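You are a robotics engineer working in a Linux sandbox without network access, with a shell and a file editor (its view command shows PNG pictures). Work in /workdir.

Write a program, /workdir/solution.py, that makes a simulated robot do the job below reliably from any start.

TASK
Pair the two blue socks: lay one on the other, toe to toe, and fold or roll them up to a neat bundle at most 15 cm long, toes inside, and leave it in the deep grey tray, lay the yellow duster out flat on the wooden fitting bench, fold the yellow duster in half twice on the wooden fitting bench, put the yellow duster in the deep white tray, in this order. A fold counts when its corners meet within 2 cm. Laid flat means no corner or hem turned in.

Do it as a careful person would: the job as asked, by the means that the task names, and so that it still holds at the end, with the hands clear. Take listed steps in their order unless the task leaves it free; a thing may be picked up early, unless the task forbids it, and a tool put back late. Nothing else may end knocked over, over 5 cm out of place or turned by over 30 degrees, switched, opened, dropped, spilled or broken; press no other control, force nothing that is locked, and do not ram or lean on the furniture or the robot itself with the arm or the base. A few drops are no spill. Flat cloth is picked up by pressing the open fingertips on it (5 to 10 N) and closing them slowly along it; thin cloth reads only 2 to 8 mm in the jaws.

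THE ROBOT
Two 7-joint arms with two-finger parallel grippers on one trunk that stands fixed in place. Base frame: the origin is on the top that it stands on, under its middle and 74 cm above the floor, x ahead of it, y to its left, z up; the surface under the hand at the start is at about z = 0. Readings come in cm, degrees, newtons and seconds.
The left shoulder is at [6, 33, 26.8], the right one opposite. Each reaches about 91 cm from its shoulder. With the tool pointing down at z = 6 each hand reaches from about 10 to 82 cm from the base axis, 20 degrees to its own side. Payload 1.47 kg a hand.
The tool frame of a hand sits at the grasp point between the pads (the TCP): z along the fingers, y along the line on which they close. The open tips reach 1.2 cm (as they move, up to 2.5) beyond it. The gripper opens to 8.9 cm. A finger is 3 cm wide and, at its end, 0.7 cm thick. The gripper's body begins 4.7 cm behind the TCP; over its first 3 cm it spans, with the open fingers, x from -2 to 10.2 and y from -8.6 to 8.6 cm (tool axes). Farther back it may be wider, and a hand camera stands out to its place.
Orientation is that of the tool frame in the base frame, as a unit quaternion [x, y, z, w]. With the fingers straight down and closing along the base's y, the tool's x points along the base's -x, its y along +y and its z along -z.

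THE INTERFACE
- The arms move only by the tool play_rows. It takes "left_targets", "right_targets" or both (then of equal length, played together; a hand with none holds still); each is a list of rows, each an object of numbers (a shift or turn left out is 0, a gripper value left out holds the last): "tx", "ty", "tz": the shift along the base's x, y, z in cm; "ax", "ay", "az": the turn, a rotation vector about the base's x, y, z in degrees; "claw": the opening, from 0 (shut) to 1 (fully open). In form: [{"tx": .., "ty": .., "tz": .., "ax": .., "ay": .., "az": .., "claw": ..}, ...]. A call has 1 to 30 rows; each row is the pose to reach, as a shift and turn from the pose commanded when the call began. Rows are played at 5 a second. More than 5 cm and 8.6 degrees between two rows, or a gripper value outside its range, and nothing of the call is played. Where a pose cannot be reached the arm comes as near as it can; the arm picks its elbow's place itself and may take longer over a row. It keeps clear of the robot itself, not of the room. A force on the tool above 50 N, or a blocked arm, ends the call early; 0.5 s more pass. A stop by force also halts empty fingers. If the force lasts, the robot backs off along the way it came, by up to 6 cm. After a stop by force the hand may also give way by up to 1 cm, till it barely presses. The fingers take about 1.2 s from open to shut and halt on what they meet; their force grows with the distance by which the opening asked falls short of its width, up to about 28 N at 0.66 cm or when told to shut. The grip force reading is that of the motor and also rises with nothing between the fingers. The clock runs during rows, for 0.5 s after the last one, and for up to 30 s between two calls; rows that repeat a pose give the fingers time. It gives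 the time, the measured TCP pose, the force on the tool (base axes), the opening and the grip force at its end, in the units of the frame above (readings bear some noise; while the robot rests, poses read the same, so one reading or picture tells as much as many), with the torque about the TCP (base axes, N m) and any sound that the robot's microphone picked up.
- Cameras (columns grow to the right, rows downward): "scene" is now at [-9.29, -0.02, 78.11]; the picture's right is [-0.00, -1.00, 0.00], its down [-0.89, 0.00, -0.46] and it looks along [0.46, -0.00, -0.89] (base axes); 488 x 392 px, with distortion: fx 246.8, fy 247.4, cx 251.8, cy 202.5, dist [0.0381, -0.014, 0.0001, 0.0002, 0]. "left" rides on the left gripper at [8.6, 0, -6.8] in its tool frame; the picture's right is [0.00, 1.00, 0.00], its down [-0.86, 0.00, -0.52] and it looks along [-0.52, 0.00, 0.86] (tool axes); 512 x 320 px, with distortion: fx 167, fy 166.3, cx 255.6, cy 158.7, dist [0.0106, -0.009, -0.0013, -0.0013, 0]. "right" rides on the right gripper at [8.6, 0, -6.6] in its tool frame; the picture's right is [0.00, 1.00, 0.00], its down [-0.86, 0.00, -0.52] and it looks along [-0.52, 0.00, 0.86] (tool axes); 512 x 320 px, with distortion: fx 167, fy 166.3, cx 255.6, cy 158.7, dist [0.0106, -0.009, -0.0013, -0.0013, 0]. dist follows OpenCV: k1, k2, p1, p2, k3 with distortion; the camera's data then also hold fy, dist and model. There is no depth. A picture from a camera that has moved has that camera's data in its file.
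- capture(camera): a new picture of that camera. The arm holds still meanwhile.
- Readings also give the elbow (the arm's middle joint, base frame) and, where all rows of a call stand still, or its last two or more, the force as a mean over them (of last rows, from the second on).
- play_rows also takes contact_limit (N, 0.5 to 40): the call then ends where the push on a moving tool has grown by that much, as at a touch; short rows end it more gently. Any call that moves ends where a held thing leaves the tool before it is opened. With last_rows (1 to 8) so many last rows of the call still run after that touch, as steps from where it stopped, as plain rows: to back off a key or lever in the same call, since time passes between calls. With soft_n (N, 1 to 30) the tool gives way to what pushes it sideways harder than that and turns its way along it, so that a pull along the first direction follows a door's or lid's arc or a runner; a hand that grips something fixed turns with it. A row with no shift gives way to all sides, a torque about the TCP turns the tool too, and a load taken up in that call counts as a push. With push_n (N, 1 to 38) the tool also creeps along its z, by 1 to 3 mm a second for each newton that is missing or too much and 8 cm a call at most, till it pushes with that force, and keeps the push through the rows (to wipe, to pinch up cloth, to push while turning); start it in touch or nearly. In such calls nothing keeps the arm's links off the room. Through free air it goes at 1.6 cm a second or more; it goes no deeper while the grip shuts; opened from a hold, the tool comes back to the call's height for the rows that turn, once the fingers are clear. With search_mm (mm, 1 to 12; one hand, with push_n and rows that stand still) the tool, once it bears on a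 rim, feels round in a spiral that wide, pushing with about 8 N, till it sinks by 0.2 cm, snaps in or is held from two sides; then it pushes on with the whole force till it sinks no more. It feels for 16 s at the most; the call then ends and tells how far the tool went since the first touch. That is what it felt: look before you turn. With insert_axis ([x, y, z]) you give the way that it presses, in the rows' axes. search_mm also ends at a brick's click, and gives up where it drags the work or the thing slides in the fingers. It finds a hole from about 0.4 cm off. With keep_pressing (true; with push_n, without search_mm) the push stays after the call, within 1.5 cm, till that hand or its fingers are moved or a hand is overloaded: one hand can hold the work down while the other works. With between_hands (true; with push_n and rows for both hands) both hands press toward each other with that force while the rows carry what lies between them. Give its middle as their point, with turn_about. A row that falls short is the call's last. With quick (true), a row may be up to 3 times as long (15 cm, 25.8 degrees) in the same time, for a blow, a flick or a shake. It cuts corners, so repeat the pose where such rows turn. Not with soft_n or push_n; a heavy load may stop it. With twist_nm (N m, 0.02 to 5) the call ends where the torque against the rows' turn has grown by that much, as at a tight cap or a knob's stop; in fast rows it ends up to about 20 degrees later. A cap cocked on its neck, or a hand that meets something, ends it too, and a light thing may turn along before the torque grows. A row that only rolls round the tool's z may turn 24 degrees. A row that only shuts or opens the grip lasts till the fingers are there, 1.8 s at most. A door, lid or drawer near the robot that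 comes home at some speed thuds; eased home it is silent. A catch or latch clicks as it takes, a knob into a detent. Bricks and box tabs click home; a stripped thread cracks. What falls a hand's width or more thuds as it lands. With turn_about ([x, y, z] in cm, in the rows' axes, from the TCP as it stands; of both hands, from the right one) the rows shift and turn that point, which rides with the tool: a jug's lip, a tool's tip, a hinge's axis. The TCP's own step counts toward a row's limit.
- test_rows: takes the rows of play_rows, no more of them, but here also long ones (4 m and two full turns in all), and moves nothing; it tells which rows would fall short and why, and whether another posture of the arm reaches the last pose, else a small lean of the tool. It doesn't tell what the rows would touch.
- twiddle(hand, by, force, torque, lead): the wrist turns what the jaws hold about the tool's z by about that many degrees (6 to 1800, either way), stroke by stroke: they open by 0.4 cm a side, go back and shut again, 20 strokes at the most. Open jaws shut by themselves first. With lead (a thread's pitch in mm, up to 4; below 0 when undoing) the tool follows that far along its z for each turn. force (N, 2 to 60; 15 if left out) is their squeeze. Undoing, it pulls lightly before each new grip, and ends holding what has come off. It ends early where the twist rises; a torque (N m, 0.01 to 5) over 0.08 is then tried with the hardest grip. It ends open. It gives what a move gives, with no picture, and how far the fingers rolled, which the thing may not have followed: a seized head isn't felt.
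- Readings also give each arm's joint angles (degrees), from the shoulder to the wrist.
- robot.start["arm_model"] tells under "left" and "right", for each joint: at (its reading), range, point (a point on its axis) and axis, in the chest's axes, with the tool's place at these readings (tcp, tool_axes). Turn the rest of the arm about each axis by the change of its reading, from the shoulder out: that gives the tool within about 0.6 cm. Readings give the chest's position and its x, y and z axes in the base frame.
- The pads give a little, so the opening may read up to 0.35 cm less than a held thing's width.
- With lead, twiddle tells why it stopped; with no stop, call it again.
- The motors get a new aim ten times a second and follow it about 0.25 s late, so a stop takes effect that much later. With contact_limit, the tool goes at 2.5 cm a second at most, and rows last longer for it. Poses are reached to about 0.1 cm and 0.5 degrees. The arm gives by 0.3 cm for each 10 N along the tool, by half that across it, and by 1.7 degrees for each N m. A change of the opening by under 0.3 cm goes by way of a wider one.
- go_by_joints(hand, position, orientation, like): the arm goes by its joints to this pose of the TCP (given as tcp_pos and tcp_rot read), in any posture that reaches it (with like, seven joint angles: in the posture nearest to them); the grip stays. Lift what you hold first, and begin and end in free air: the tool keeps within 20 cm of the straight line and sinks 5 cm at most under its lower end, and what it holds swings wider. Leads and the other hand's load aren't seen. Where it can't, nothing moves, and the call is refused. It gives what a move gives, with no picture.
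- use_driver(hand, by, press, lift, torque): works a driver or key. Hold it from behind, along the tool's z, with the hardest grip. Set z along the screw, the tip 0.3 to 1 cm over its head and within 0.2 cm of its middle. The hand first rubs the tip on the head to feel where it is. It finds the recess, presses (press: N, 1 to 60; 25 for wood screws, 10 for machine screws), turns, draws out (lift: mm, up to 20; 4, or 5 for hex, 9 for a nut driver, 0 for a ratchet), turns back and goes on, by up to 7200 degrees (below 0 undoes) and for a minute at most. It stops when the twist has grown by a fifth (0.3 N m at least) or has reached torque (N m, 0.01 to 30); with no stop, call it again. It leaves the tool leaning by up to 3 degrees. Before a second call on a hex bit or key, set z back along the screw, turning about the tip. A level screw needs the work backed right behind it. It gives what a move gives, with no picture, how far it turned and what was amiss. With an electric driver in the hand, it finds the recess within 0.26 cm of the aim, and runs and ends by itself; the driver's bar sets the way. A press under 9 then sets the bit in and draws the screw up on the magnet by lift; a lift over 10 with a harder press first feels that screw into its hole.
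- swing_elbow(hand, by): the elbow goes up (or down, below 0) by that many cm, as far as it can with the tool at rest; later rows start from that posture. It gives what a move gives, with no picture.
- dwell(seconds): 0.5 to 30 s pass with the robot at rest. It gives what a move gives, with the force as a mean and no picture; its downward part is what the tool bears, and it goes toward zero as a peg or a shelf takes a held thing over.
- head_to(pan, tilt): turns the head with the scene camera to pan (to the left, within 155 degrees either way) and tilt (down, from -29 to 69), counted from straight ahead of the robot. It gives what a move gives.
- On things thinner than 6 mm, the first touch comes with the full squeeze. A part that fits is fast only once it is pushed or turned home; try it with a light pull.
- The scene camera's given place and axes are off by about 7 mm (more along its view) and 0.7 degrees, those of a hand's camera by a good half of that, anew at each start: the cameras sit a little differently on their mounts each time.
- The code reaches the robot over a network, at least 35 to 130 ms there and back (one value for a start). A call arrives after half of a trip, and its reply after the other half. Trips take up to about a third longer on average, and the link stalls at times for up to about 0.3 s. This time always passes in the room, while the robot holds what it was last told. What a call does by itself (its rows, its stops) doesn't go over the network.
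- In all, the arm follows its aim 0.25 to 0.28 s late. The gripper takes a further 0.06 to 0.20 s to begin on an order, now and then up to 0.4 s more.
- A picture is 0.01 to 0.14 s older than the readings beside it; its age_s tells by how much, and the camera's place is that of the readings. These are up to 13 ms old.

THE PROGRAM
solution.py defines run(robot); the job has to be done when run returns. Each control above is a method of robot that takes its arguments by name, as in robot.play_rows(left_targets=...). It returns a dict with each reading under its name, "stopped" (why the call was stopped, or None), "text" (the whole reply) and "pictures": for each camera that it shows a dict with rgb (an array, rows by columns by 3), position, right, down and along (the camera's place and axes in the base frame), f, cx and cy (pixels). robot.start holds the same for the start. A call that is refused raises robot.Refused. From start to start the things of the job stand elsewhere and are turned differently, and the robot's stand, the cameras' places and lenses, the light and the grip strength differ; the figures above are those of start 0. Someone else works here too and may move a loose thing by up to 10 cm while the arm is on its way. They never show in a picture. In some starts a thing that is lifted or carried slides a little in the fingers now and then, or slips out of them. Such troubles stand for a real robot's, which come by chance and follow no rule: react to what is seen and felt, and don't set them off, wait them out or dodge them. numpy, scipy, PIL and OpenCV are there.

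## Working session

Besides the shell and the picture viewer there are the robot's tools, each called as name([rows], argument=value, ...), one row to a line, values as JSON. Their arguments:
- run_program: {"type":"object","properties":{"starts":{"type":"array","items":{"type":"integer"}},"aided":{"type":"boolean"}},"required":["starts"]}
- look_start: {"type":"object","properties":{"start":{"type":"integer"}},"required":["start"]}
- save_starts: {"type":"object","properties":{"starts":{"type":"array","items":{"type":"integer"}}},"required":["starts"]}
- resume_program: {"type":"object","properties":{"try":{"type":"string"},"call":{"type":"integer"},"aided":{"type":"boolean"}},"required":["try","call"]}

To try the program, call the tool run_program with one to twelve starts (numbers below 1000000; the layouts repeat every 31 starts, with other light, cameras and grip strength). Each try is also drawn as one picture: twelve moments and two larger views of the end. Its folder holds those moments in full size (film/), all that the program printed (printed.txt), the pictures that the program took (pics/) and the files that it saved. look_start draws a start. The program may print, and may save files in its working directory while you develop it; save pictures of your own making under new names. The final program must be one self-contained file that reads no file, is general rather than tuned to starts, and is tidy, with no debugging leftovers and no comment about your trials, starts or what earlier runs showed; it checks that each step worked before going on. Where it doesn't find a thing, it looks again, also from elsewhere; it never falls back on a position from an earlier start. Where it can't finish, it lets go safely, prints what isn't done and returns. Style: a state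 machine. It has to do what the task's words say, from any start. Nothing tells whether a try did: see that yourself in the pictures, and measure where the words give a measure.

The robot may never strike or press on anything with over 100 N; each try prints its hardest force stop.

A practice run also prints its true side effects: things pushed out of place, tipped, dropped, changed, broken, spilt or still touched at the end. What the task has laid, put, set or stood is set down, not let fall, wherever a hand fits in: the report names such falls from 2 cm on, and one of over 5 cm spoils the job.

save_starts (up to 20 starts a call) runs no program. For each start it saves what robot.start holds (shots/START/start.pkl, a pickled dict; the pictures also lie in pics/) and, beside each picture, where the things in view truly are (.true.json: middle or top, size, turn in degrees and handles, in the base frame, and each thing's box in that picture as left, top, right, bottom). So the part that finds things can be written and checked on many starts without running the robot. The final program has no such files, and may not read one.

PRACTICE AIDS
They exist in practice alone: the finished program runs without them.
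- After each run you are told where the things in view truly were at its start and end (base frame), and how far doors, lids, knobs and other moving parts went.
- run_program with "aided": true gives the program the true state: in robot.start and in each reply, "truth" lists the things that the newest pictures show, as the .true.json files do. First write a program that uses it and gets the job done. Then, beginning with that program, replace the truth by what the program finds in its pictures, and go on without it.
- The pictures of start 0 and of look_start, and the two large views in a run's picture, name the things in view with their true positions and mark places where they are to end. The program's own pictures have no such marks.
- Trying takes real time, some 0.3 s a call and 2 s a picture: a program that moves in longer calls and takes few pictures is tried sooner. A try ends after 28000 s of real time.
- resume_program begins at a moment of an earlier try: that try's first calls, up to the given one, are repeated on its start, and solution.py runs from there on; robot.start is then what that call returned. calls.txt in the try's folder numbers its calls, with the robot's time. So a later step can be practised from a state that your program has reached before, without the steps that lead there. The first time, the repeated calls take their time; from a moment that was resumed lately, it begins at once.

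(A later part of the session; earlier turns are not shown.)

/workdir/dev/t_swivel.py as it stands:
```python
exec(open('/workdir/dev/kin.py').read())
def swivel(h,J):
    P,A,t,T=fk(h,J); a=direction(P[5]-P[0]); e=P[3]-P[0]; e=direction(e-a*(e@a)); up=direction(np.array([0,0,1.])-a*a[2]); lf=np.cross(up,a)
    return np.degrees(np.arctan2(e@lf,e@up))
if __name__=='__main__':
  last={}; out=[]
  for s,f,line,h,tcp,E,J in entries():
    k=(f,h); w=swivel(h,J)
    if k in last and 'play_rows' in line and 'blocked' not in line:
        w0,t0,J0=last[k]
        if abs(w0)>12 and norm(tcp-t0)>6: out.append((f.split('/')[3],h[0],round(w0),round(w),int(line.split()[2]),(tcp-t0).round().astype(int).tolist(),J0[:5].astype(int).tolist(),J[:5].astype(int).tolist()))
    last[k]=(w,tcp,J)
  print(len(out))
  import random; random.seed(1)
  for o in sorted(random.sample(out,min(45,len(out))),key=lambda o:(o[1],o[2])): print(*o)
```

```bash
cd /workdir; cat src/b_vision.py
```

```text
# --------------------------------------------------------------------------------------------
# Pictures
# --------------------------------------------------------------------------------------------

BENCH_SIZE = np.array([134.0, 78.0])
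WOOD = np.array([1.21, 1.0, 0.733])     # the bench's red, green and blue in neutral light


class Grid:
    """A square raster on a level plane; rows run along x and columns along y."""

    def __init__(self, centre, half, cell):
        self.cell = cell
        self.origin = np.asarray(centre, float) - half
        steps = np.arange(int(2 * half / cell) + 1) * cell
        self.points = np.stack(np.meshgrid(self.origin[0] + steps, self.origin[1] + steps, indexing="ij"), -1)

    def sample(self, values, xy, outside=0.0):
        index = np.moveaxis((np.asarray(xy, float) - self.origin) / self.cell, -1, 0)
        flat = ndimage.map_coordinates(values.astype(np.float32), index.reshape(2, -1), order=1, cval=outside)
        return flat.reshape(index.shape[1:])

    def blobs(self, mask, least_area):
        """The connected parts of a mask, largest first."""
        labels, count = ndimage.label(mask)
        areas = np.bincount(labels.ravel(), minlength=count + 1)[1:] * self.cell ** 2
        return [labels == i + 1 for i in np.argsort(-areas) if areas[i] >= least_area]

    def outline(self, mask, spacing):
        """Evenly spaced points anticlockwise round a blob."""
        contours = cv2.findContours(mask.astype(np.uint8), cv2.RETR_EXTERNAL, cv2.CHAIN_APPROX_NONE)[0]
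        points = self.origin + max(contours, key=len)[:, 0, ::-1] * self.cell
        points = ndimage.gaussian_filter1d(points, 1.2, axis=0, mode="wrap")
        if cross(points, np.roll(points, -1, axis=0)).sum() < 0:
            points = points[::-1]
        loop = np.vstack([points, points[:1]])
        run = np.r_[0.0, np.cumsum(norm(np.diff(loop, axis=0)))]
        marks = np.linspace(0, run[-1], max(int(run[-1] / spacing), 8), endpoint=False)
        return np.stack([np.interp(marks, run, loop[:, k]) for k in range(2)], -1)


class View:
    """One picture with the place of its camera."""

    def __init__(self, picture):
        self.rgb = np.asarray(picture["rgb"], np.float32)
        self.position = np.array(picture["position"], float)
        self.axes = np.array([picture["right"], picture["down"], picture["along"]], float)
        self.focal = np.array([picture["f"], picture.get("fy", picture["f"])], float)
        self.middle = np.array([picture["cx"], picture["cy"]], float)
        self.lens = np.array(picture.get("dist", np.zeros(5)), float)
        self.blocked = np.zeros(self.rgb.shape[:2], bool)

    def project(self, points):
        local = (np.asarray(points, float) - self.position) @ self.axes.T
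        depth = np.maximum(local[..., 2], 1e-3)
        x, y = local[..., 0] / depth, local[..., 1] / depth
        k1, k2, p1, p2, k3 = self.lens
        r2 = np.minimum(x * x + y * y, 4.5)
        gain = 1 + r2 * (k1 + r2 * (k2 + r2 * k3))
        bent = np.stack([x * gain + 2 * p1 * x * y + p2 * (r2 + 2 * x * x),
                         y * gain + p1 * (r2 + 2 * y * y) + 2 * p2 * x * y], -1)
        return np.where(local[..., 2:] > 0.5, np.clip(bent * self.focal + self.middle, -1e4, 1e4), -1e4)

    def from_above(self, grid, z):
        """The colours of a level plane as seen from above, and where that plane is in view."""
        points = np.dstack([grid.points, np.full(grid.points.shape[:2], z)])
        pixels = self.project(points).astype(np.float32)
        colours = cv2.remap(cv2.GaussianBlur(self.rgb, (0, 0), 0.6), pixels, None, cv2.INTER_LINEAR)
        seen = cv2.remap((~self.blocked).astype(np.float32), pixels, None, cv2.INTER_LINEAR) > 0.99
        return colours + 4.0, seen

    def balance(self, bench):
        """Takes the colour cast out of the picture, judged by the bench's wood."""
        grid = Grid(bench.centre, 80.0, 1.0)
        colours, seen = self.from_above(grid, 0.0)
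        tint = colours / colours[..., 1:2] / WOOD
        wood = seen & (bench.distance(grid.points) < -2.0) & (np.abs(np.log(tint)) < [0.13, 1.0, 0.2]).all(axis=-1)
        if wood.sum() > 100:
            self.rgb = ((self.rgb + 4.0) / np.median(tint[wood], axis=0) - 4.0).astype(np.float32)

    def block(self, balls):
        """Marks the parts of the picture that balls cover."""
        canvas = self.blocked.astype(np.uint8)
        for centre, radius in zip(balls.centres, balls.radii):
            ray = direction(centre - self.position)
            side = direction(np.cross(ray, self.axes[1]))
            pixels = self.project(centre + 1.05 * radius * unit(np.arange(0.0, 360.0, 30.0)) @ [side, np.cross(ray, side)])
            if pixels.min() > -1e4:
                cv2.fillConvexPoly(canvas, cv2.convexHull(pixels.round().astype(np.int32)), 1)
        self.blocked = canvas > 0

    def block_fingers(self, tcp, rotation, opening):
        """Marks the parts of a hand camera's picture that its own gripper covers."""
        canvas = np.zeros(self.blocked.shape, np.uint8)
        end = finger_length(opening)
        for side in (-1, 1):
            corners = [[x, side * (opening / 2 + y), z] for x in (-1.7, 1.7)
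                       for y, z in ((-0.15, end + 0.15), (1.1, end + 0.15), (-0.3, -4.7), (4.4, -4.7), (2.0, end - 2.5))]
            pixels = self.project(tcp + rotation.apply(corners))
            cv2.fillConvexPoly(canvas, cv2.convexHull(pixels.round().astype(np.int32)), 1)
        canvas[int(self.project(tcp + rotation.apply([2.0, 0.0, -4.4]))[1]):] = 1
        self.blocked = canvas > 0

    def mount_error(self, tcp, rotation):
        """How far a hand camera sits from its given place, in tool axes, judged by where its open
        fingertips appear. None if they do not stand out from what is behind them."""
        def expected(error):
            marks = []
            for side in (-1, 1):
                near = self.project(tcp + rotation.apply([1.43, side * (OPEN / 2 + 0.49), 1.2] - error))
                far = self.project(tcp + rotation.apply([-1.0, side * OPEN / 2, 1.2] - error))
                marks += [near[0], near[1], far[0]]
            return np.array(marks)

        found = []
        for side, (u, v, _) in zip((-1, 1), expected(np.zeros(3)).round().astype(int).reshape(2, 3)):
            window = cv2.GaussianBlur(self.rgb[v - 16:v + 44, u - 28:u + 28].max(axis=2), (0, 0), 0.6)
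            window = cv2.resize(window, None, fx=4, fy=4, interpolation=cv2.INTER_CUBIC)
            dark, light = np.percentile(window, [12, 60])
            labels, _ = ndimage.label(window < (dark + light) / 2)
            if light < 1.6 * dark or not labels[-1].any():
                return None
            rows, columns = np.nonzero(labels == np.bincount(labels[-1])[1:].argmax() + 1)
            innermost = columns.max() + 1 if side < 0 else columns.min()
            found += [(columns[rows < rows.min() + 10].mean() + 0.5) / 4 + u - 28.5,
                      rows.min() / 4 + v - 16.5, innermost / 4 + u - 28.5]
        fit = least_squares(lambda error: expected(error) - found, np.zeros(3))
        return fit.x if np.abs(fit.fun).max() < 1.5 and norm(fit.x) < 2.0 else None


def is_yellow(colours):
    red, green, blue = np.moveaxis(colours, -1, 0)
    fair = (green > 1.9 * blue) & (red < 1.55 * green) & (red > green) & (red > 35)
    return ndimage.binary_propagation(fair & (green > 2.25 * blue), mask=fair)


def is_blue(colours):
    red, green, blue = np.moveaxis(colours, -1, 0)
    sure = (blue > 1.42 * red) & (blue > 1.17 * green) & (blue > 30)
    sure = ndimage.binary_opening(sure, iterations=2)
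    return ndimage.binary_dilation(sure, iterations=4, mask=blue > red)


@dataclass
class Corner:
    """A corner of an outline."""
    xy: np.ndarray
    inward: np.ndarray      # along its bisector
    angle: float
    legs: tuple             # how far the outline runs straight before and after it
    blunt: float            # how far the outline stays from the point
    index: int

    def quality(self):
        """Near 1 for a sharp right angle with straight sides, as a cloth's own corner has."""
        sides = np.clip(np.array(self.legs) / 6.0, 0.0, 1.0) ** 0.7
        return float(np.exp(-((self.angle - 88) / 20) ** 2 - (max(self.blunt - 0.3, 0.0) / 0.45) ** 2) * sides.prod())


class Shape:
    """A patch of cloth as seen from above."""
    SPACING = 0.2           # of the outline's points
    SPAN = 9                # points to either side over which an angle is taken

    def __init__(self, grid, mask, seen):
        self.grid, self.mask, self.seen = grid, ndimage.binary_fill_holes(mask), seen
        self.points = grid.points[self.mask]
        self.area = len(self.points) * grid.cell ** 2
        self.centre = self.points.mean(axis=0)
        self.outline = grid.outline(self.mask, self.SPACING)
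        self.unseen = grid.sample(ndimage.binary_erosion(seen, iterations=3), self.outline) < 0.5
        self.whole = not self.unseen.any()
        self.box = Box.around(self.outline)

    def cut_at_notches(self):
        """The patches that it falls into when it is cut between its two sharpest notches."""
        angles = self.angles()
        notches = np.nonzero(angles == ndimage.maximum_filter1d(angles, 25, mode="wrap"))[0]
        ends = self.outline[notches[np.argsort(-angles[notches])[:2]]]
        ends = (ends + 0.5 * direction(ends - ends.mean(axis=0)) - self.grid.origin) / self.grid.cell
        mask = cv2.line(self.mask.astype(np.uint8), *map(tuple, ends[[0, -1], ::-1].round().astype(int).tolist()), 0, 2)
        return [Shape(self.grid, blob, self.seen) for blob in self.grid.blobs(mask > 0, 25.0)]

    def distance(self, xy):
        """How far points are outside it; below zero inside."""
        cells = ndimage.distance_transform_edt(~self.mask) - ndimage.distance_transform_edt(self.mask)
        return self.grid.sample(cells * self.grid.cell, xy, outside=50.0)

    def end(self, outward):
        """Where the outline crosses the line that leads outward from the middle."""
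        along, across = turned(self.points - self.centre, -heading(outward)).T
        return self.centre + outward * along[np.abs(across) < 1.5].max()

    def extent(self, along):
        """Its length along a direction and its width across that."""
        return np.ptp(turned(self.outline, -heading(along)), axis=0)

    def arc(self, index, start, end):
        """The outline from start to end cm after the point with this index."""
        first, last = round(start / self.SPACING), round(end / self.SPACING)
        step = 1 if last >= first else -1
        return self.outline[(index + np.arange(first, last + step, step)) % len(self.outline)]

    def straight_run(self, index, sign):
        length = 2.0
        while length < 40:
            points = self.arc(index, sign * 0.7, sign * (length + 0.5))
            middle, along = fit_line(points)
            if np.abs(cross(points - middle, along)).max() > 0.2 + 0.01 * length:
                break
            length += 0.5
        return length

    def angles(self):
        """The inner angle at each point of the outline."""
        before, after = (np.roll(self.outline, shift, axis=0) - self.outline for shift in (self.SPAN, -self.SPAN))
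        return (heading(before) - heading(after)) % 360

    def corners(self, widest=140.0):
        angles, span = self.angles(), self.SPAN
        sharpest = angles == ndimage.minimum_filter1d(angles, 2 * span + 1, mode="wrap")
        hidden = ndimage.maximum_filter1d(self.unseen.astype(int), 2 * span + 1, mode="wrap") > 0
        found = []
        for i in np.nonzero(sharpest & (angles < widest) & ~hidden)[0]:
            legs = [self.straight_run(i, sign) for sign in (-1, 1)]
            back, ahead = (fit_line(self.arc(i, sign * 0.7, sign * min(max(leg - 0.5, 2.0), 4.5)))
                           for sign, leg in zip((-1, 1), legs))
            point = meet(back, ahead)
            blunt = float(norm(self.arc(i, -1.5, 1.5) - point).min())
            found.append(Corner(point if blunt < 0.7 else self.outline[i], direction(back[1] + ahead[1]),
                                (heading(back[1]) - heading(ahead[1])) % 360, tuple(legs), blunt, int(i)))
        return found


def cloth_in(view, colour, around, z=0.3, half=34.0, least_area=25.0):
    """The patches of a colour within a square on the bench, largest first."""
    grid = Grid(around, half, 0.1)
    colours, seen = view.from_above(grid, z)
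    return [Shape(grid, blob, seen) for blob in grid.blobs(colour(colours) & seen, least_area)]


def shift_since(shape, view, colour, near):
    """How far a shape's outline round a point is out in a newer picture; None if it is not there."""
    grid = Grid(near, 9.0, 0.1)
    colours, seen = view.from_above(grid, 0.3)
    mask = ndimage.binary_opening(colour(colours) & seen, iterations=2)
    distance = ndimage.distance_transform_edt(~(mask & ndimage.binary_dilation(seen & ~mask))) * grid.cell
    points = shape.outline[norm(shape.outline - near) < norm(shape.outline - near).min() + 3.5]
    points = points[grid.sample(ndimage.binary_erosion(seen, iterations=6), points) > 0.5]
    if len(points) < 10 or not mask.any():
        return None
    shifts = Grid(np.zeros(2), 1.5, 0.1).points.reshape(-1, 2)
    misfit = np.minimum(grid.sample(distance, points + shifts[:, None], 1.0), 1.0).mean(axis=1)
    best = (misfit + 0.06 * norm(shifts)).argmin()
    return shifts[best] if misfit[best] < 0.5 else None


def square_corners(shape):
    """The corners, in order, of a patch that has four square corners and straight sides; else None."""
    corners = sorted(sorted(shape.corners(), key=Corner.quality)[-4:], key=lambda corner: corner.index)
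    if not shape.whole or len(corners) < 4 or min(corner.quality() for corner in corners) < 0.45:
        return None
    points = np.array([corner.xy for corner in corners])
    sides = np.roll(points, -1, axis=0) - points
    dents = cross(direction(sides)[:, None], shape.outline - points[:, None]).min(axis=0)
    return corners if np.abs(dents).max() < 1.3 else None


class Sock:
    """The middle line of a sock, or of two that lie on each other: from the toe by the bend to the cuff."""

    def __init__(self, shape, toward_cuff=None):
        self.shape, box = shape, shape.box
        along, across = box.local(shape.points).T
        marks = np.linspace(-1, 1, 15) * max(box.size[0] / 2 - 5.0, 1.0)
        slices = [across[np.abs(along - mark) < 0.5] for mark in marks]
        line = box.centre + turned(np.c_[marks, [piece.mean() for piece in slices]], box.angle)
        halves = fit_line(line[5::-1]), fit_line(line[-6:])
        self.bend = meet(*halves) if abs(cross(halves[0][1], halves[1][1])) > 0.4 else line[7]
        ends = []
        for _, outward in halves:
            out = (shape.points - self.bend) @ outward
            blunt = np.sum(out > out.max() - 2.5) if toward_cuff is None else outward @ toward_cuff
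            ends.append((blunt, outward, self.bend + outward * out.max()))
        (_, self.foot, self.toe), (_, self.leg, self.cuff) = sorted(ends, key=lambda end: end[0])
        self.chord = direction(self.cuff - self.toe)
        self.heel_side = np.sign(cross(self.chord, self.bend - self.toe))      # 1 on the chord's left
        self.length = norm(self.toe - self.bend) + norm(self.cuff - self.bend)
        self.width = max(np.ptp(piece) for piece in slices)

    def on_foot(self, back, aside):
        """The point that lies so far back from the toe, and so far from the middle line toward the sole."""
        return self.toe - self.foot * back - left_of(self.foot) * self.heel_side * aside


class Surfaces:
    """Where a level plane in a picture shows cloth, wood, or something grey or white."""

    def __init__(self, view, grid, z):
        colours, seen = view.from_above(grid, z)
        self.cloth = seen & (is_yellow(colours) | is_blue(colours))
        bare = seen & ~self.cloth & (colours.max(axis=-1) > 30)
        self.warmth = np.log(colours[..., 0] / colours[..., 2])
        self.brightness = colours[..., 1]
        self.wood = bare & (self.warmth > np.percentile(np.r_[self.warmth[bare], 0.5], 88) - 0.3)
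        self.plain = bare & ~self.wood


def bench_in(views):
    """The rectangle of the wooden top that the robot stands on, from the head's pictures. It is
    fitted to the wood's edges together with the error in the camera's mounting."""
    grid = Grid((20.0, 10.0), 115.0, 0.5)
    woods = [ndimage.binary_opening(Surfaces(view, grid, 0.0).wood, iterations=3) for view in views]
    parts = grid.blobs(ndimage.binary_dilation(np.any(woods, axis=0), iterations=4), 3000.0)
    if not parts:
        return None
    rough = Box.around(grid.points[parts[0] & np.any(woods, axis=0)])
    rays = []
    for view, wood in zip(views, woods):
        edge = grid.points[ndimage.binary_dilation(~wood) & wood & ndimage.binary_erosion(view.from_above(grid, 0.0)[1], iterations=3)]
        edge = edge[np.abs(rough.distance(edge)) < 9.0][::3]
        rays.append((np.c_[edge, np.zeros(len(edge))] - view.position) @ view.axes.T)

    def misfit(x, tolerance):
        bench, shift, twist = Box(x[:2], x[2], BENCH_SIZE), x[3:6], Rotation.from_rotvec(x[6:], degrees=True)
        parts = [x[3:] * tolerance * 0.4] * 8
        for view, local in zip(views, rays):
            origin, ray = view.position + shift @ view.axes, twist.apply(local) @ view.axes
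            parts.append(bench.distance(origin[:2] - ray[:, :2] * origin[2] / ray[:, 2:]))
        return np.concatenate(parts)

    x = np.r_[rough.centre, rough.angle, np.zeros(6)]
    for tolerance in (4.0, 2.0, 1.0):
        x = least_squares(misfit, x, loss="arctan", f_scale=tolerance, args=(tolerance,)).x
    return Box(x[:2], x[2], BENCH_SIZE)


def tray_gone(view, tray):
    """Whether a picture shows the bench's wood where a tray should be."""
    grid = Grid(tray.centre, 30.0, 0.4)
    wood = ndimage.binary_opening(Surfaces(view, grid, TRAY_HEIGHT).wood, iterations=2)
    return np.sum(wood & (tray.distance(grid.points) < -1.5)) * grid.cell ** 2 > 12.0


def trays_in(view, bench, around):
    """The trays that a hand's picture shows near a point, each as (how white it is, its rim)."""
    grid = Grid(around, 42.0, 0.4)
    rim, foot = Surfaces(view, grid, TRAY_HEIGHT), Surfaces(view, grid, 0.0)
    on_bench = bench.distance(grid.points) < 1.0
    plain = rim.plain & on_bench & ~foot.wood
    inside = (plain - 3.0 * rim.wood - 0.7 * foot.wood - 1.0 * ~on_bench).astype(np.float32)
    outside = (rim.wood | foot.wood).astype(np.float32)
    offsets, trays = Grid(np.zeros(2), 18.0, grid.cell).points, []
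    for _ in range(2):
        fits = []
        for angle in np.arange(0.0, 90.0, 2.5):
            beyond = Box(np.zeros(2), angle, np.full(2, TRAY_SIDE)).distance(offsets)
            score = sum(cv2.filter2D(values, -1, part.astype(np.float32), borderType=cv2.BORDER_CONSTANT)
                        for values, part in ((inside, beyond < 0), (outside, (beyond >= 0) & (beyond < 1.6))))
            fits.append((score.max(), Box(grid.points.reshape(-1, 2)[score.argmax()], angle, np.full(2, TRAY_SIDE))))
        tray = max(fits, key=lambda fit: fit[0])[1]
        within = tray.distance(grid.points) < -0.5
        if plain[within].mean() < max(0.5 * (~rim.cloth[within]).mean(), 0.15) or rim.wood[within].mean() > 0.05:
            break
        near, floor = rim.wood & (tray.distance(grid.points) < 12.0), plain & (tray.distance(grid.points) < -2.0)
        brighter = np.percentile(rim.brightness[floor], 70) / np.median(rim.brightness[near])
        warmer = np.median(rim.warmth[floor]) - np.median(rim.warmth[near])
        trays.append(((brighter - 1.28) / 0.2 + (warmer + 0.51) / 0.05, tray))
        inside[within] = -3.0
    return trays
```

```bash
cd /workdir; wc -l dev/*.py | tail -80; cat dev/kin.py; cat dev/t_ik.py; cat dev/t_block.py
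```

```text
   113 dev/base.py
    66 dev/calib_fit.py
    22 dev/cam.py
    83 dev/d1.py
    82 dev/d2.py
    40 dev/drive.py
    18 dev/e1.py
     8 dev/e10.py
    28 dev/e11.py
    14 dev/e12.py
     2 dev/e13.py
    24 dev/e14.py
     6 dev/e15.py
    20 dev/e16.py
    56 dev/e17.py
    63 dev/e18.py
   101 dev/e19.py
    28 dev/e2.py
     6 dev/e3.py
    57 dev/e4.py
    37 dev/e5.py
    34 dev/e6.py
   104 dev/e7.py
     7 dev/e8.py
    54 dev/e9.py
    18 dev/fake.py
    55 dev/hooks.py
    17 dev/kin.py
    22 dev/lay.py
    16 dev/lays.py
     7 dev/mkrooms.py
    54 dev/rep.py
    19 dev/sheet.py
    29 dev/t1.py
     9 dev/t_block.py
    31 dev/t_dry.py
    27 dev/t_f1.py
    32 dev/t_f1r.py
    21 dev/t_f2.py
    29 dev/t_f2r.py
    14 dev/t_hub.py
    19 dev/t_ik.py
    10 dev/t_parts.py
    22 dev/t_plan.py
     7 dev/t_q.py
    13 dev/t_sc.py
    11 dev/t_shelf.py
    21 dev/t_shelf2.py
     9 dev/t_spread.py
    23 dev/t_st.py
    15 dev/t_swivel.py
    15 dev/t_toes.py
    12 dev/t_x.py
    16 dev/t_xs.py
    48 dev/tail.py
    13 dev/v_all.py
    11 dev/v_lays.py
    12 dev/v_look.py
     9 dev/v_peek.py
    20 dev/v_q.py
     9 dev/v_raw.py
    15 dev/v_sites.py
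    22 dev/v_socks.py
    14 dev/v_x.py
    16 dev/v_zmax.py
  1855 total
exec(open('/workdir/dev/t1.py').read()); exec(open('/workdir/dev/lays.py').read())
import re,os
M=pickle.load(open('/workdir/shots/0/start.pkl','rb'))['arm_model']
def fk(hand,q):
    m=M[hand]; P=np.array(m['point'])+[0,0,26.8]; A=np.array(m['axis']); tcp=np.array(m['tcp'])+[0,0,26.8]; T=np.array(m['tool_axes']).T
    for i in range(7):
        R=Rotation.from_rotvec(A[i]*(q[i]-m['at'][i]),degrees=True); p=P[i].copy()
        P[i+1:]=R.apply(P[i+1:]-p)+p if i<6 else P[i+1:]; 
        if i<6: A[i+1:]=R.apply(A[i+1:])
        tcp=R.apply(tcp-p)+p; T=R.as_matrix()@T
    return P,A,tcp,T
def entries():
    for f in glob.glob('/workdir/runs/'+os.environ.get('R','')+'*/log.txt'):
        s=int(f.split('start')[1].split('/')[0])
        for line in open(f):
            for m in re.finditer(r' ([lr]) (\[[^]]*\]) F\S+ w\S+ g\S+ E(\[[^]]*\]) J(\[[^]]*\])',line):
                yield s,f,line,{'l':'left','r':'right'}[m[1]],np.array(json.loads(m[2])),np.array(json.loads(m[3])),np.array(json.loads(m[4]),float)
exec(open('/workdir/dev/t_swivel.py').read().split("if __name__")[0])
import random
def follow(h,q,q1,W=np.ones(7),n=25):
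    q=q.copy(); _,_,t0,T0=fk(h,q); _,_,t1,T1=fk(h,q1); rv=Rotation.from_matrix(T1@T0.T).as_rotvec()
    for k in list(range(1,n+1))+[n]:
        P,A,t,T=fk(h,q); tt=t0+(t1-t0)*k/n; TT=Rotation.from_rotvec(rv*k/n).as_matrix()@T0
        e=np.r_[(tt-t)/100,Rotation.from_matrix(TT@T.T).as_rotvec()]; Jm=np.vstack([np.cross(A,(t-P)/100).T,A.T])
        q+=np.degrees(W*(Jm.T@np.linalg.solve((Jm*W)@Jm.T+1e-6*np.eye(6),e)))
    return q
last={}; S=[]
for s,f,line,h,tcp,E,J in entries():
    k=(f,h)
    if k in last and 'play_rows' in line and 'blocked' not in line:
        t0,J0=last[k]
        if norm(tcp-t0)>10 and abs(J[6]-J0[6])<120: S.append((f.split('/')[3],h,J0,J,int(line.split()[2]),tcp-t0))
    last[k]=(tcp,J)
random.seed(2); big=[x for x in S if abs(swivel(x[1],x[2]))>13]; print(len(S),len(big))
for name,h,J0,J,n,d in sorted(random.sample(big,32),key=lambda x:swivel(x[1],x[2]))+random.sample(S,12):
    q=follow(h,J0,J); print(name[:3],h[0],n,d.round().astype(int),'sw %.0f -> real %.0f pred %.0f'%(swivel(h,J0),swivel(h,J),swivel(h,q)),J0[:3].astype(int),J[:3].astype(int),q[:3].round().astype(int))
exec(open('/workdir/dev/kin.py').read())
rooms={l:layout(l) for l in range(31)}
for s,f,line,h,tcp,E,J in entries():
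    if 'blocked' in line and f'({h} hand)' in line:
        R=rooms[s%31]; P,A,t,T=fk(h,J); n=R.wall_normals[0]; o=R.wall_offsets[0]; al=left_of(n)
        g=lambda p:'(%.0f,%.0f,%.1f)'%(o-p[:2]@n,(p[:2]-R.bench.centre)@al,p[2])
        pose=Pose.of_tool(tcp,Rotation.from_matrix(T),0.5)
        m=re.search(r'blocked \(([^)]*)',line)
        print(f.split('/')[3],h,m[1][:12] if m else '?',J.astype(int),'elbow',g(P[3]),'j5',g(P[4]),'wrist',g(P[5]),'model %.1f'%R.off_walls(Arm(h,pose)),'rw %.0f'%(R.wall_offsets[1]-P[3][:2]@R.wall_normals[1]))
```

```bash
cd /workdir; cat dev/tail.py; cat dev/hooks.py; cat dev/fake.py; cat dev/t_dry.py
```

```text
# ---- development aids ----
import os, time
np.set_printoptions(precision=2, suppress=True, linewidth=200)
START = int(os.getcwd().split('start')[-1].split('_')[0])
def log(*a):
    with open('log.txt','a') as f: print(*a,file=f)
class Spy:
    def __init__(s, robot):
        s.r=robot; s.start=robot.start; s.Refused=robot.Refused; s.n=0; s.truth=robot.start.get('truth'); s.t=0
    def __getattr__(s,name):
        def call(**k):
            t=time.time(); r=getattr(s.r,name)(**k); s.n+=1; s.t=r.get('time_s',s.t)
            hs=[h for h in HANDS if h+'_targets' in k or k.get('hand')==h]
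            n=max([len(k.get(h+'_targets',[])) for h in HANDS])
            log(f"[{s.n}] {name} {n or ''} r{time.time()-t:.0f} t{r.get('time_s','')} {(r.get('stopped') or '')[:90]} {' '.join(r.get('pictures',{}))}", *[f"{h[0]} {r.get(h+'_tcp_pos')} F{r.get(h+'_ft_force')} w{r.get(h+'_gripper_width')} g{r.get(h+'_gripper_force')} E{np.round(r.get(h+'_elbow',0)).astype(int).tolist()} J{np.round(r.get(h+'_joint angles',0)).astype(int).tolist()} M{r.get(h+'_wrist_torque')}".replace(', ',',') for h in hs])
            if name=='go_by_joints': log('     like',np.round(k['like']).astype(int).tolist())
            s.live=r.get('truth')
            if name=='capture' and isinstance(r.get('truth'),list):
                s.truth=r['truth']
                for t in r['truth']:
                    if 'own_corners' in t and t['name'][:4] in WATCH: log('     T',t['name'][:4],t['own_corners'],'top',t['top_z'],'open',t['lies_open'])
            return r
        return call
WATCH=['blue','yell']
_pic=Arms.picture
def _picture(self,camera):
    v=_pic(self,camera); v.tag=f'{self.robot.n:03d}'
    import pickle; os.makedirs('views',exist_ok=True)
    pickle.dump(dict(v.__dict__,rgb=np.clip(v.rgb+0.5,0,255).astype(np.uint8),blocked=np.packbits(v.blocked)),open(f'views/{v.tag}_{camera}_{NOTE[0]}.pkl','wb')); return v
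Arms.picture=_picture
NOTE=['']
def note(t): NOTE[0]=t; log('==',t)
real_run=globals().get('run')
def run(robot):
    import traceback
    r=Spy(robot); log('start',START,time.ctime())
    try: main(r)
    except Exception as e: log(traceback.format_exc()); print('EXC',repr(e)[:100])
    log('end',time.ctime())
def V(*a): return np.array(a,float)

def true_room(T):
    b=[t for t in T if 'bench' in t['name']][0]; R=Room(Box(V(*b['top'][:2]),b['yaw'],V(134,78)))
    for t in T:
        if 'tray' in t['name']: R.trays[t['name'].split()[1]]=Box(V(*t.get('centre',t.get('top'))[:2]),t['yaw'],V(21,20))
    return R

import traceback, json
LAST=['']; FORCE=[None]; PEEK=[True]
STAGE={'stack_socks':1,'fold_toes':2,'fold_heels':3,'stow_socks':4,'fold_in_half':1,'fold_in_quarter':2,'stow_duster':3}
def hook(name):
    f=getattr(Job,name)
    def g(J):
        if name.startswith('inspect'): note(f'{name}{STAGE.get(LAST[0],0) if (name[8:]=="socks")==("sock" in LAST[0] or LAST[0] in("fold_toes","fold_heels")) else 0}')
        else: note(name); LAST[0]=name
        t=time.process_time()
        try: nxt=f(J)
        except Exception as e:
            log('SETBACK',e)
            if not isinstance(e,Setback): log(traceback.format_exc())
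            raise
        log('CPU %.1f'%(time.process_time()-t))
        if name=='survey' and 'truth' in J.arms.robot.start:
            R=known_room()[0]; log('ROOM',J.room.wall_offsets-R.wall_offsets,[(k,round(float(norm(t.centre-R.trays[k].centre)),1)) for k,t in J.room.trays.items() if k in R.trays])
        if name=='inspect_duster' and J.spread and nxt==J.spread_duster: log('SPREAD',J.spread.centre,heading(J.spread.ahead),J.spread.height)
        if name.startswith('inspect') and FORCE[0]: nxt=FORCE[0](J,nxt)
        return nxt
    g.__name__=name; setattr(Job,name,g)
for _n in [*ATTEMPTS,'inspect_socks','inspect_duster']: hook(_n)
_find=Job.find
def find(J,name):
    S=_find(J,name)
    if name=='duster' and J.folds: log('AX',(S[0].box.centre.round(1).tolist(),round(float(S[0].box.angle),1),round(float(heading(J.folds[-1])),1),round(float(heading(J.folds[0])),1),round(float(J.hem),1),round(float(J.side),1)))
    log('SEEN',[(round(s.area),s.box.size.round(1).tolist(),round(float(norm(s.outline[::3,None]-s.outline[::3]).max()),1)) for s in S]); return S
Job.find=find
_ft=Job.find_tray
def find_tray(J,name):
    old=NOTE[0]; NOTE[0]='tray'
    try: t=_ft(J,name)
    finally: NOTE[0]=old
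    log('TRAY',name,t.centre.round(1),t.angle); return t
Job.find_tray=find_tray
_scoop,_open=Arms.scoop,Arms.open_from
def peek(): return PEEK[0] and any(k in NOTE[0] for k in('stow_duster','quarter','test'))
def scoop(A,grips,*a):
    _scoop(A,grips,*a); log('HELD',*[A.width(h) for h in grips])
    if peek(): A.picture(next(iter(grips)))
def open_from(A,hand,*a):
    if peek(): A.picture(hand)
    _open(A,hand,*a)
    if peek(): A.picture(hand)
Arms.scoop,Arms.open_from=scoop,open_from
def setvar(v):
    log('VAR',v)
    for k,x in v.items():
        if isinstance(x,dict): globals()[k].__dict__.update(x)
        else: globals()[k]=x
def known_room():
    o=json.load(open('/workdir/dev/rooms.json'))[str(START%31)]; B=lambda b:Box(V(*b[0]),b[1],V(*b[2]))
    R=Room(B(o['bench'])); R.trays={k:B(t) for k,t in o['trays'].items()}; return R,Box(V(*o['duster']),0.,V(24,24))
def true_corners(r): return V(*[t for t in r.truth if 'duster' in t['name']][0]['own_corners'])
exec(open('/workdir/dev/kin.py').read())
class Fake:
    """kinematic stand-in: reaches every pose, elbow up"""
    class Refused(Exception): pass
    def __init__(s,start,verbose=True):
        s.start=dict(pickle.load(open(f'/workdir/shots/{start}/start.pkl','rb'))); s.r=dict(s.start); s.verbose=verbose
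    def put(s,hand,pos,quat,J=None):
        s.r[hand+'_tcp_pos']=list(pos); s.r[hand+'_tcp_rot']=list(quat)
        if J is not None: s.r[hand+'_joint angles']=list(J)
    def go_by_joints(s,hand,position,orientation,like):
        if s.verbose: print('swing',hand,np.round(position),np.round(like))
        s.put(hand,position,orientation,like); return dict(s.r,stopped=None)
    def play_rows(s,**k):
        for hand in HANDS:
            if hand+'_targets' in k:
                t=k[hand+'_targets'][-1]; R=Rotation.from_rotvec([t['ax'],t['ay'],t['az']],degrees=True)*Rotation.from_quat(s.r[hand+'_tcp_rot'])
                s.put(hand,np.array(s.r[hand+'_tcp_pos'])+[t['tx'],t['ty'],t['tz']],R.as_quat())
        return dict(s.r,stopped=None)
exec(open('/workdir/dev/fake.py').read())
import time,traceback
class Fake2(Fake):
    def play_rows(s,**k):
        for hand in HANDS:
            if hand+'_targets' in k:
                T=k[hand+'_targets']; assert len(T)<=30; prev=(np.zeros(3),Rotation.identity())
                for t in T:
                    cur=(np.array([t['tx'],t['ty'],t['tz']]),Rotation.from_rotvec([t['ax'],t['ay'],t['az']],degrees=True))
                    assert norm(cur[0]-prev[0])<5 and np.degrees((cur[1]*prev[1].inv()).magnitude())<8.6,(norm(cur[0]-prev[0]),np.degrees((cur[1]*prev[1].inv()).magnitude())); prev=cur
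                s.r[hand+'_gripper_width']=max(T[-1]['claw']*OPEN,0.8); s.rows+=len(T)
        return Fake.play_rows(s,**k)
    def swing_elbow(s,**k): return dict(s.r,stopped=None)
shift_since=lambda *a:np.zeros(2); tray_gone=lambda *a:False
for s in map(int,sys.argv[1:]):
    r=Fake2(s%31,False); r.rows=0; J=Job(r); J.room=J.arms.room=layout(s%31); run=os.environ.get('R','027')
    for h in HANDS: J.arms.straighten(h)
    J.arms.picture=lambda c:None; J.find_tray=lambda n:J.room.trays[n]; out=[]
    for f in views(s,'*inspect_*',run):
        v=pv(f); name='socks' if 'socks' in f else 'duster'
        sh=J.patches(v,name,v.position[:2])
        if not sh or not all(x.whole for x in sh): continue
        def find(n): J.arms.look(sh[0].box); return sh
        J.find=find; t=time.time(); r.rows=0
        try:
            nxt=getattr(J,'inspect_'+name)(); nm=nxt and nxt.__name__
            if nxt and not nm.startswith('insp'): nxt()
            out.append(f'{os.path.basename(f)[:3]} {nm} {time.time()-t:.0f}s/{r.rows}')
        except Setback as e: out.append(f'{os.path.basename(f)[:3]} {nm} !{e}'); J.put_down()
        except Exception: traceback.print_exc(); break
    print(s,' | '.join(out))
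```

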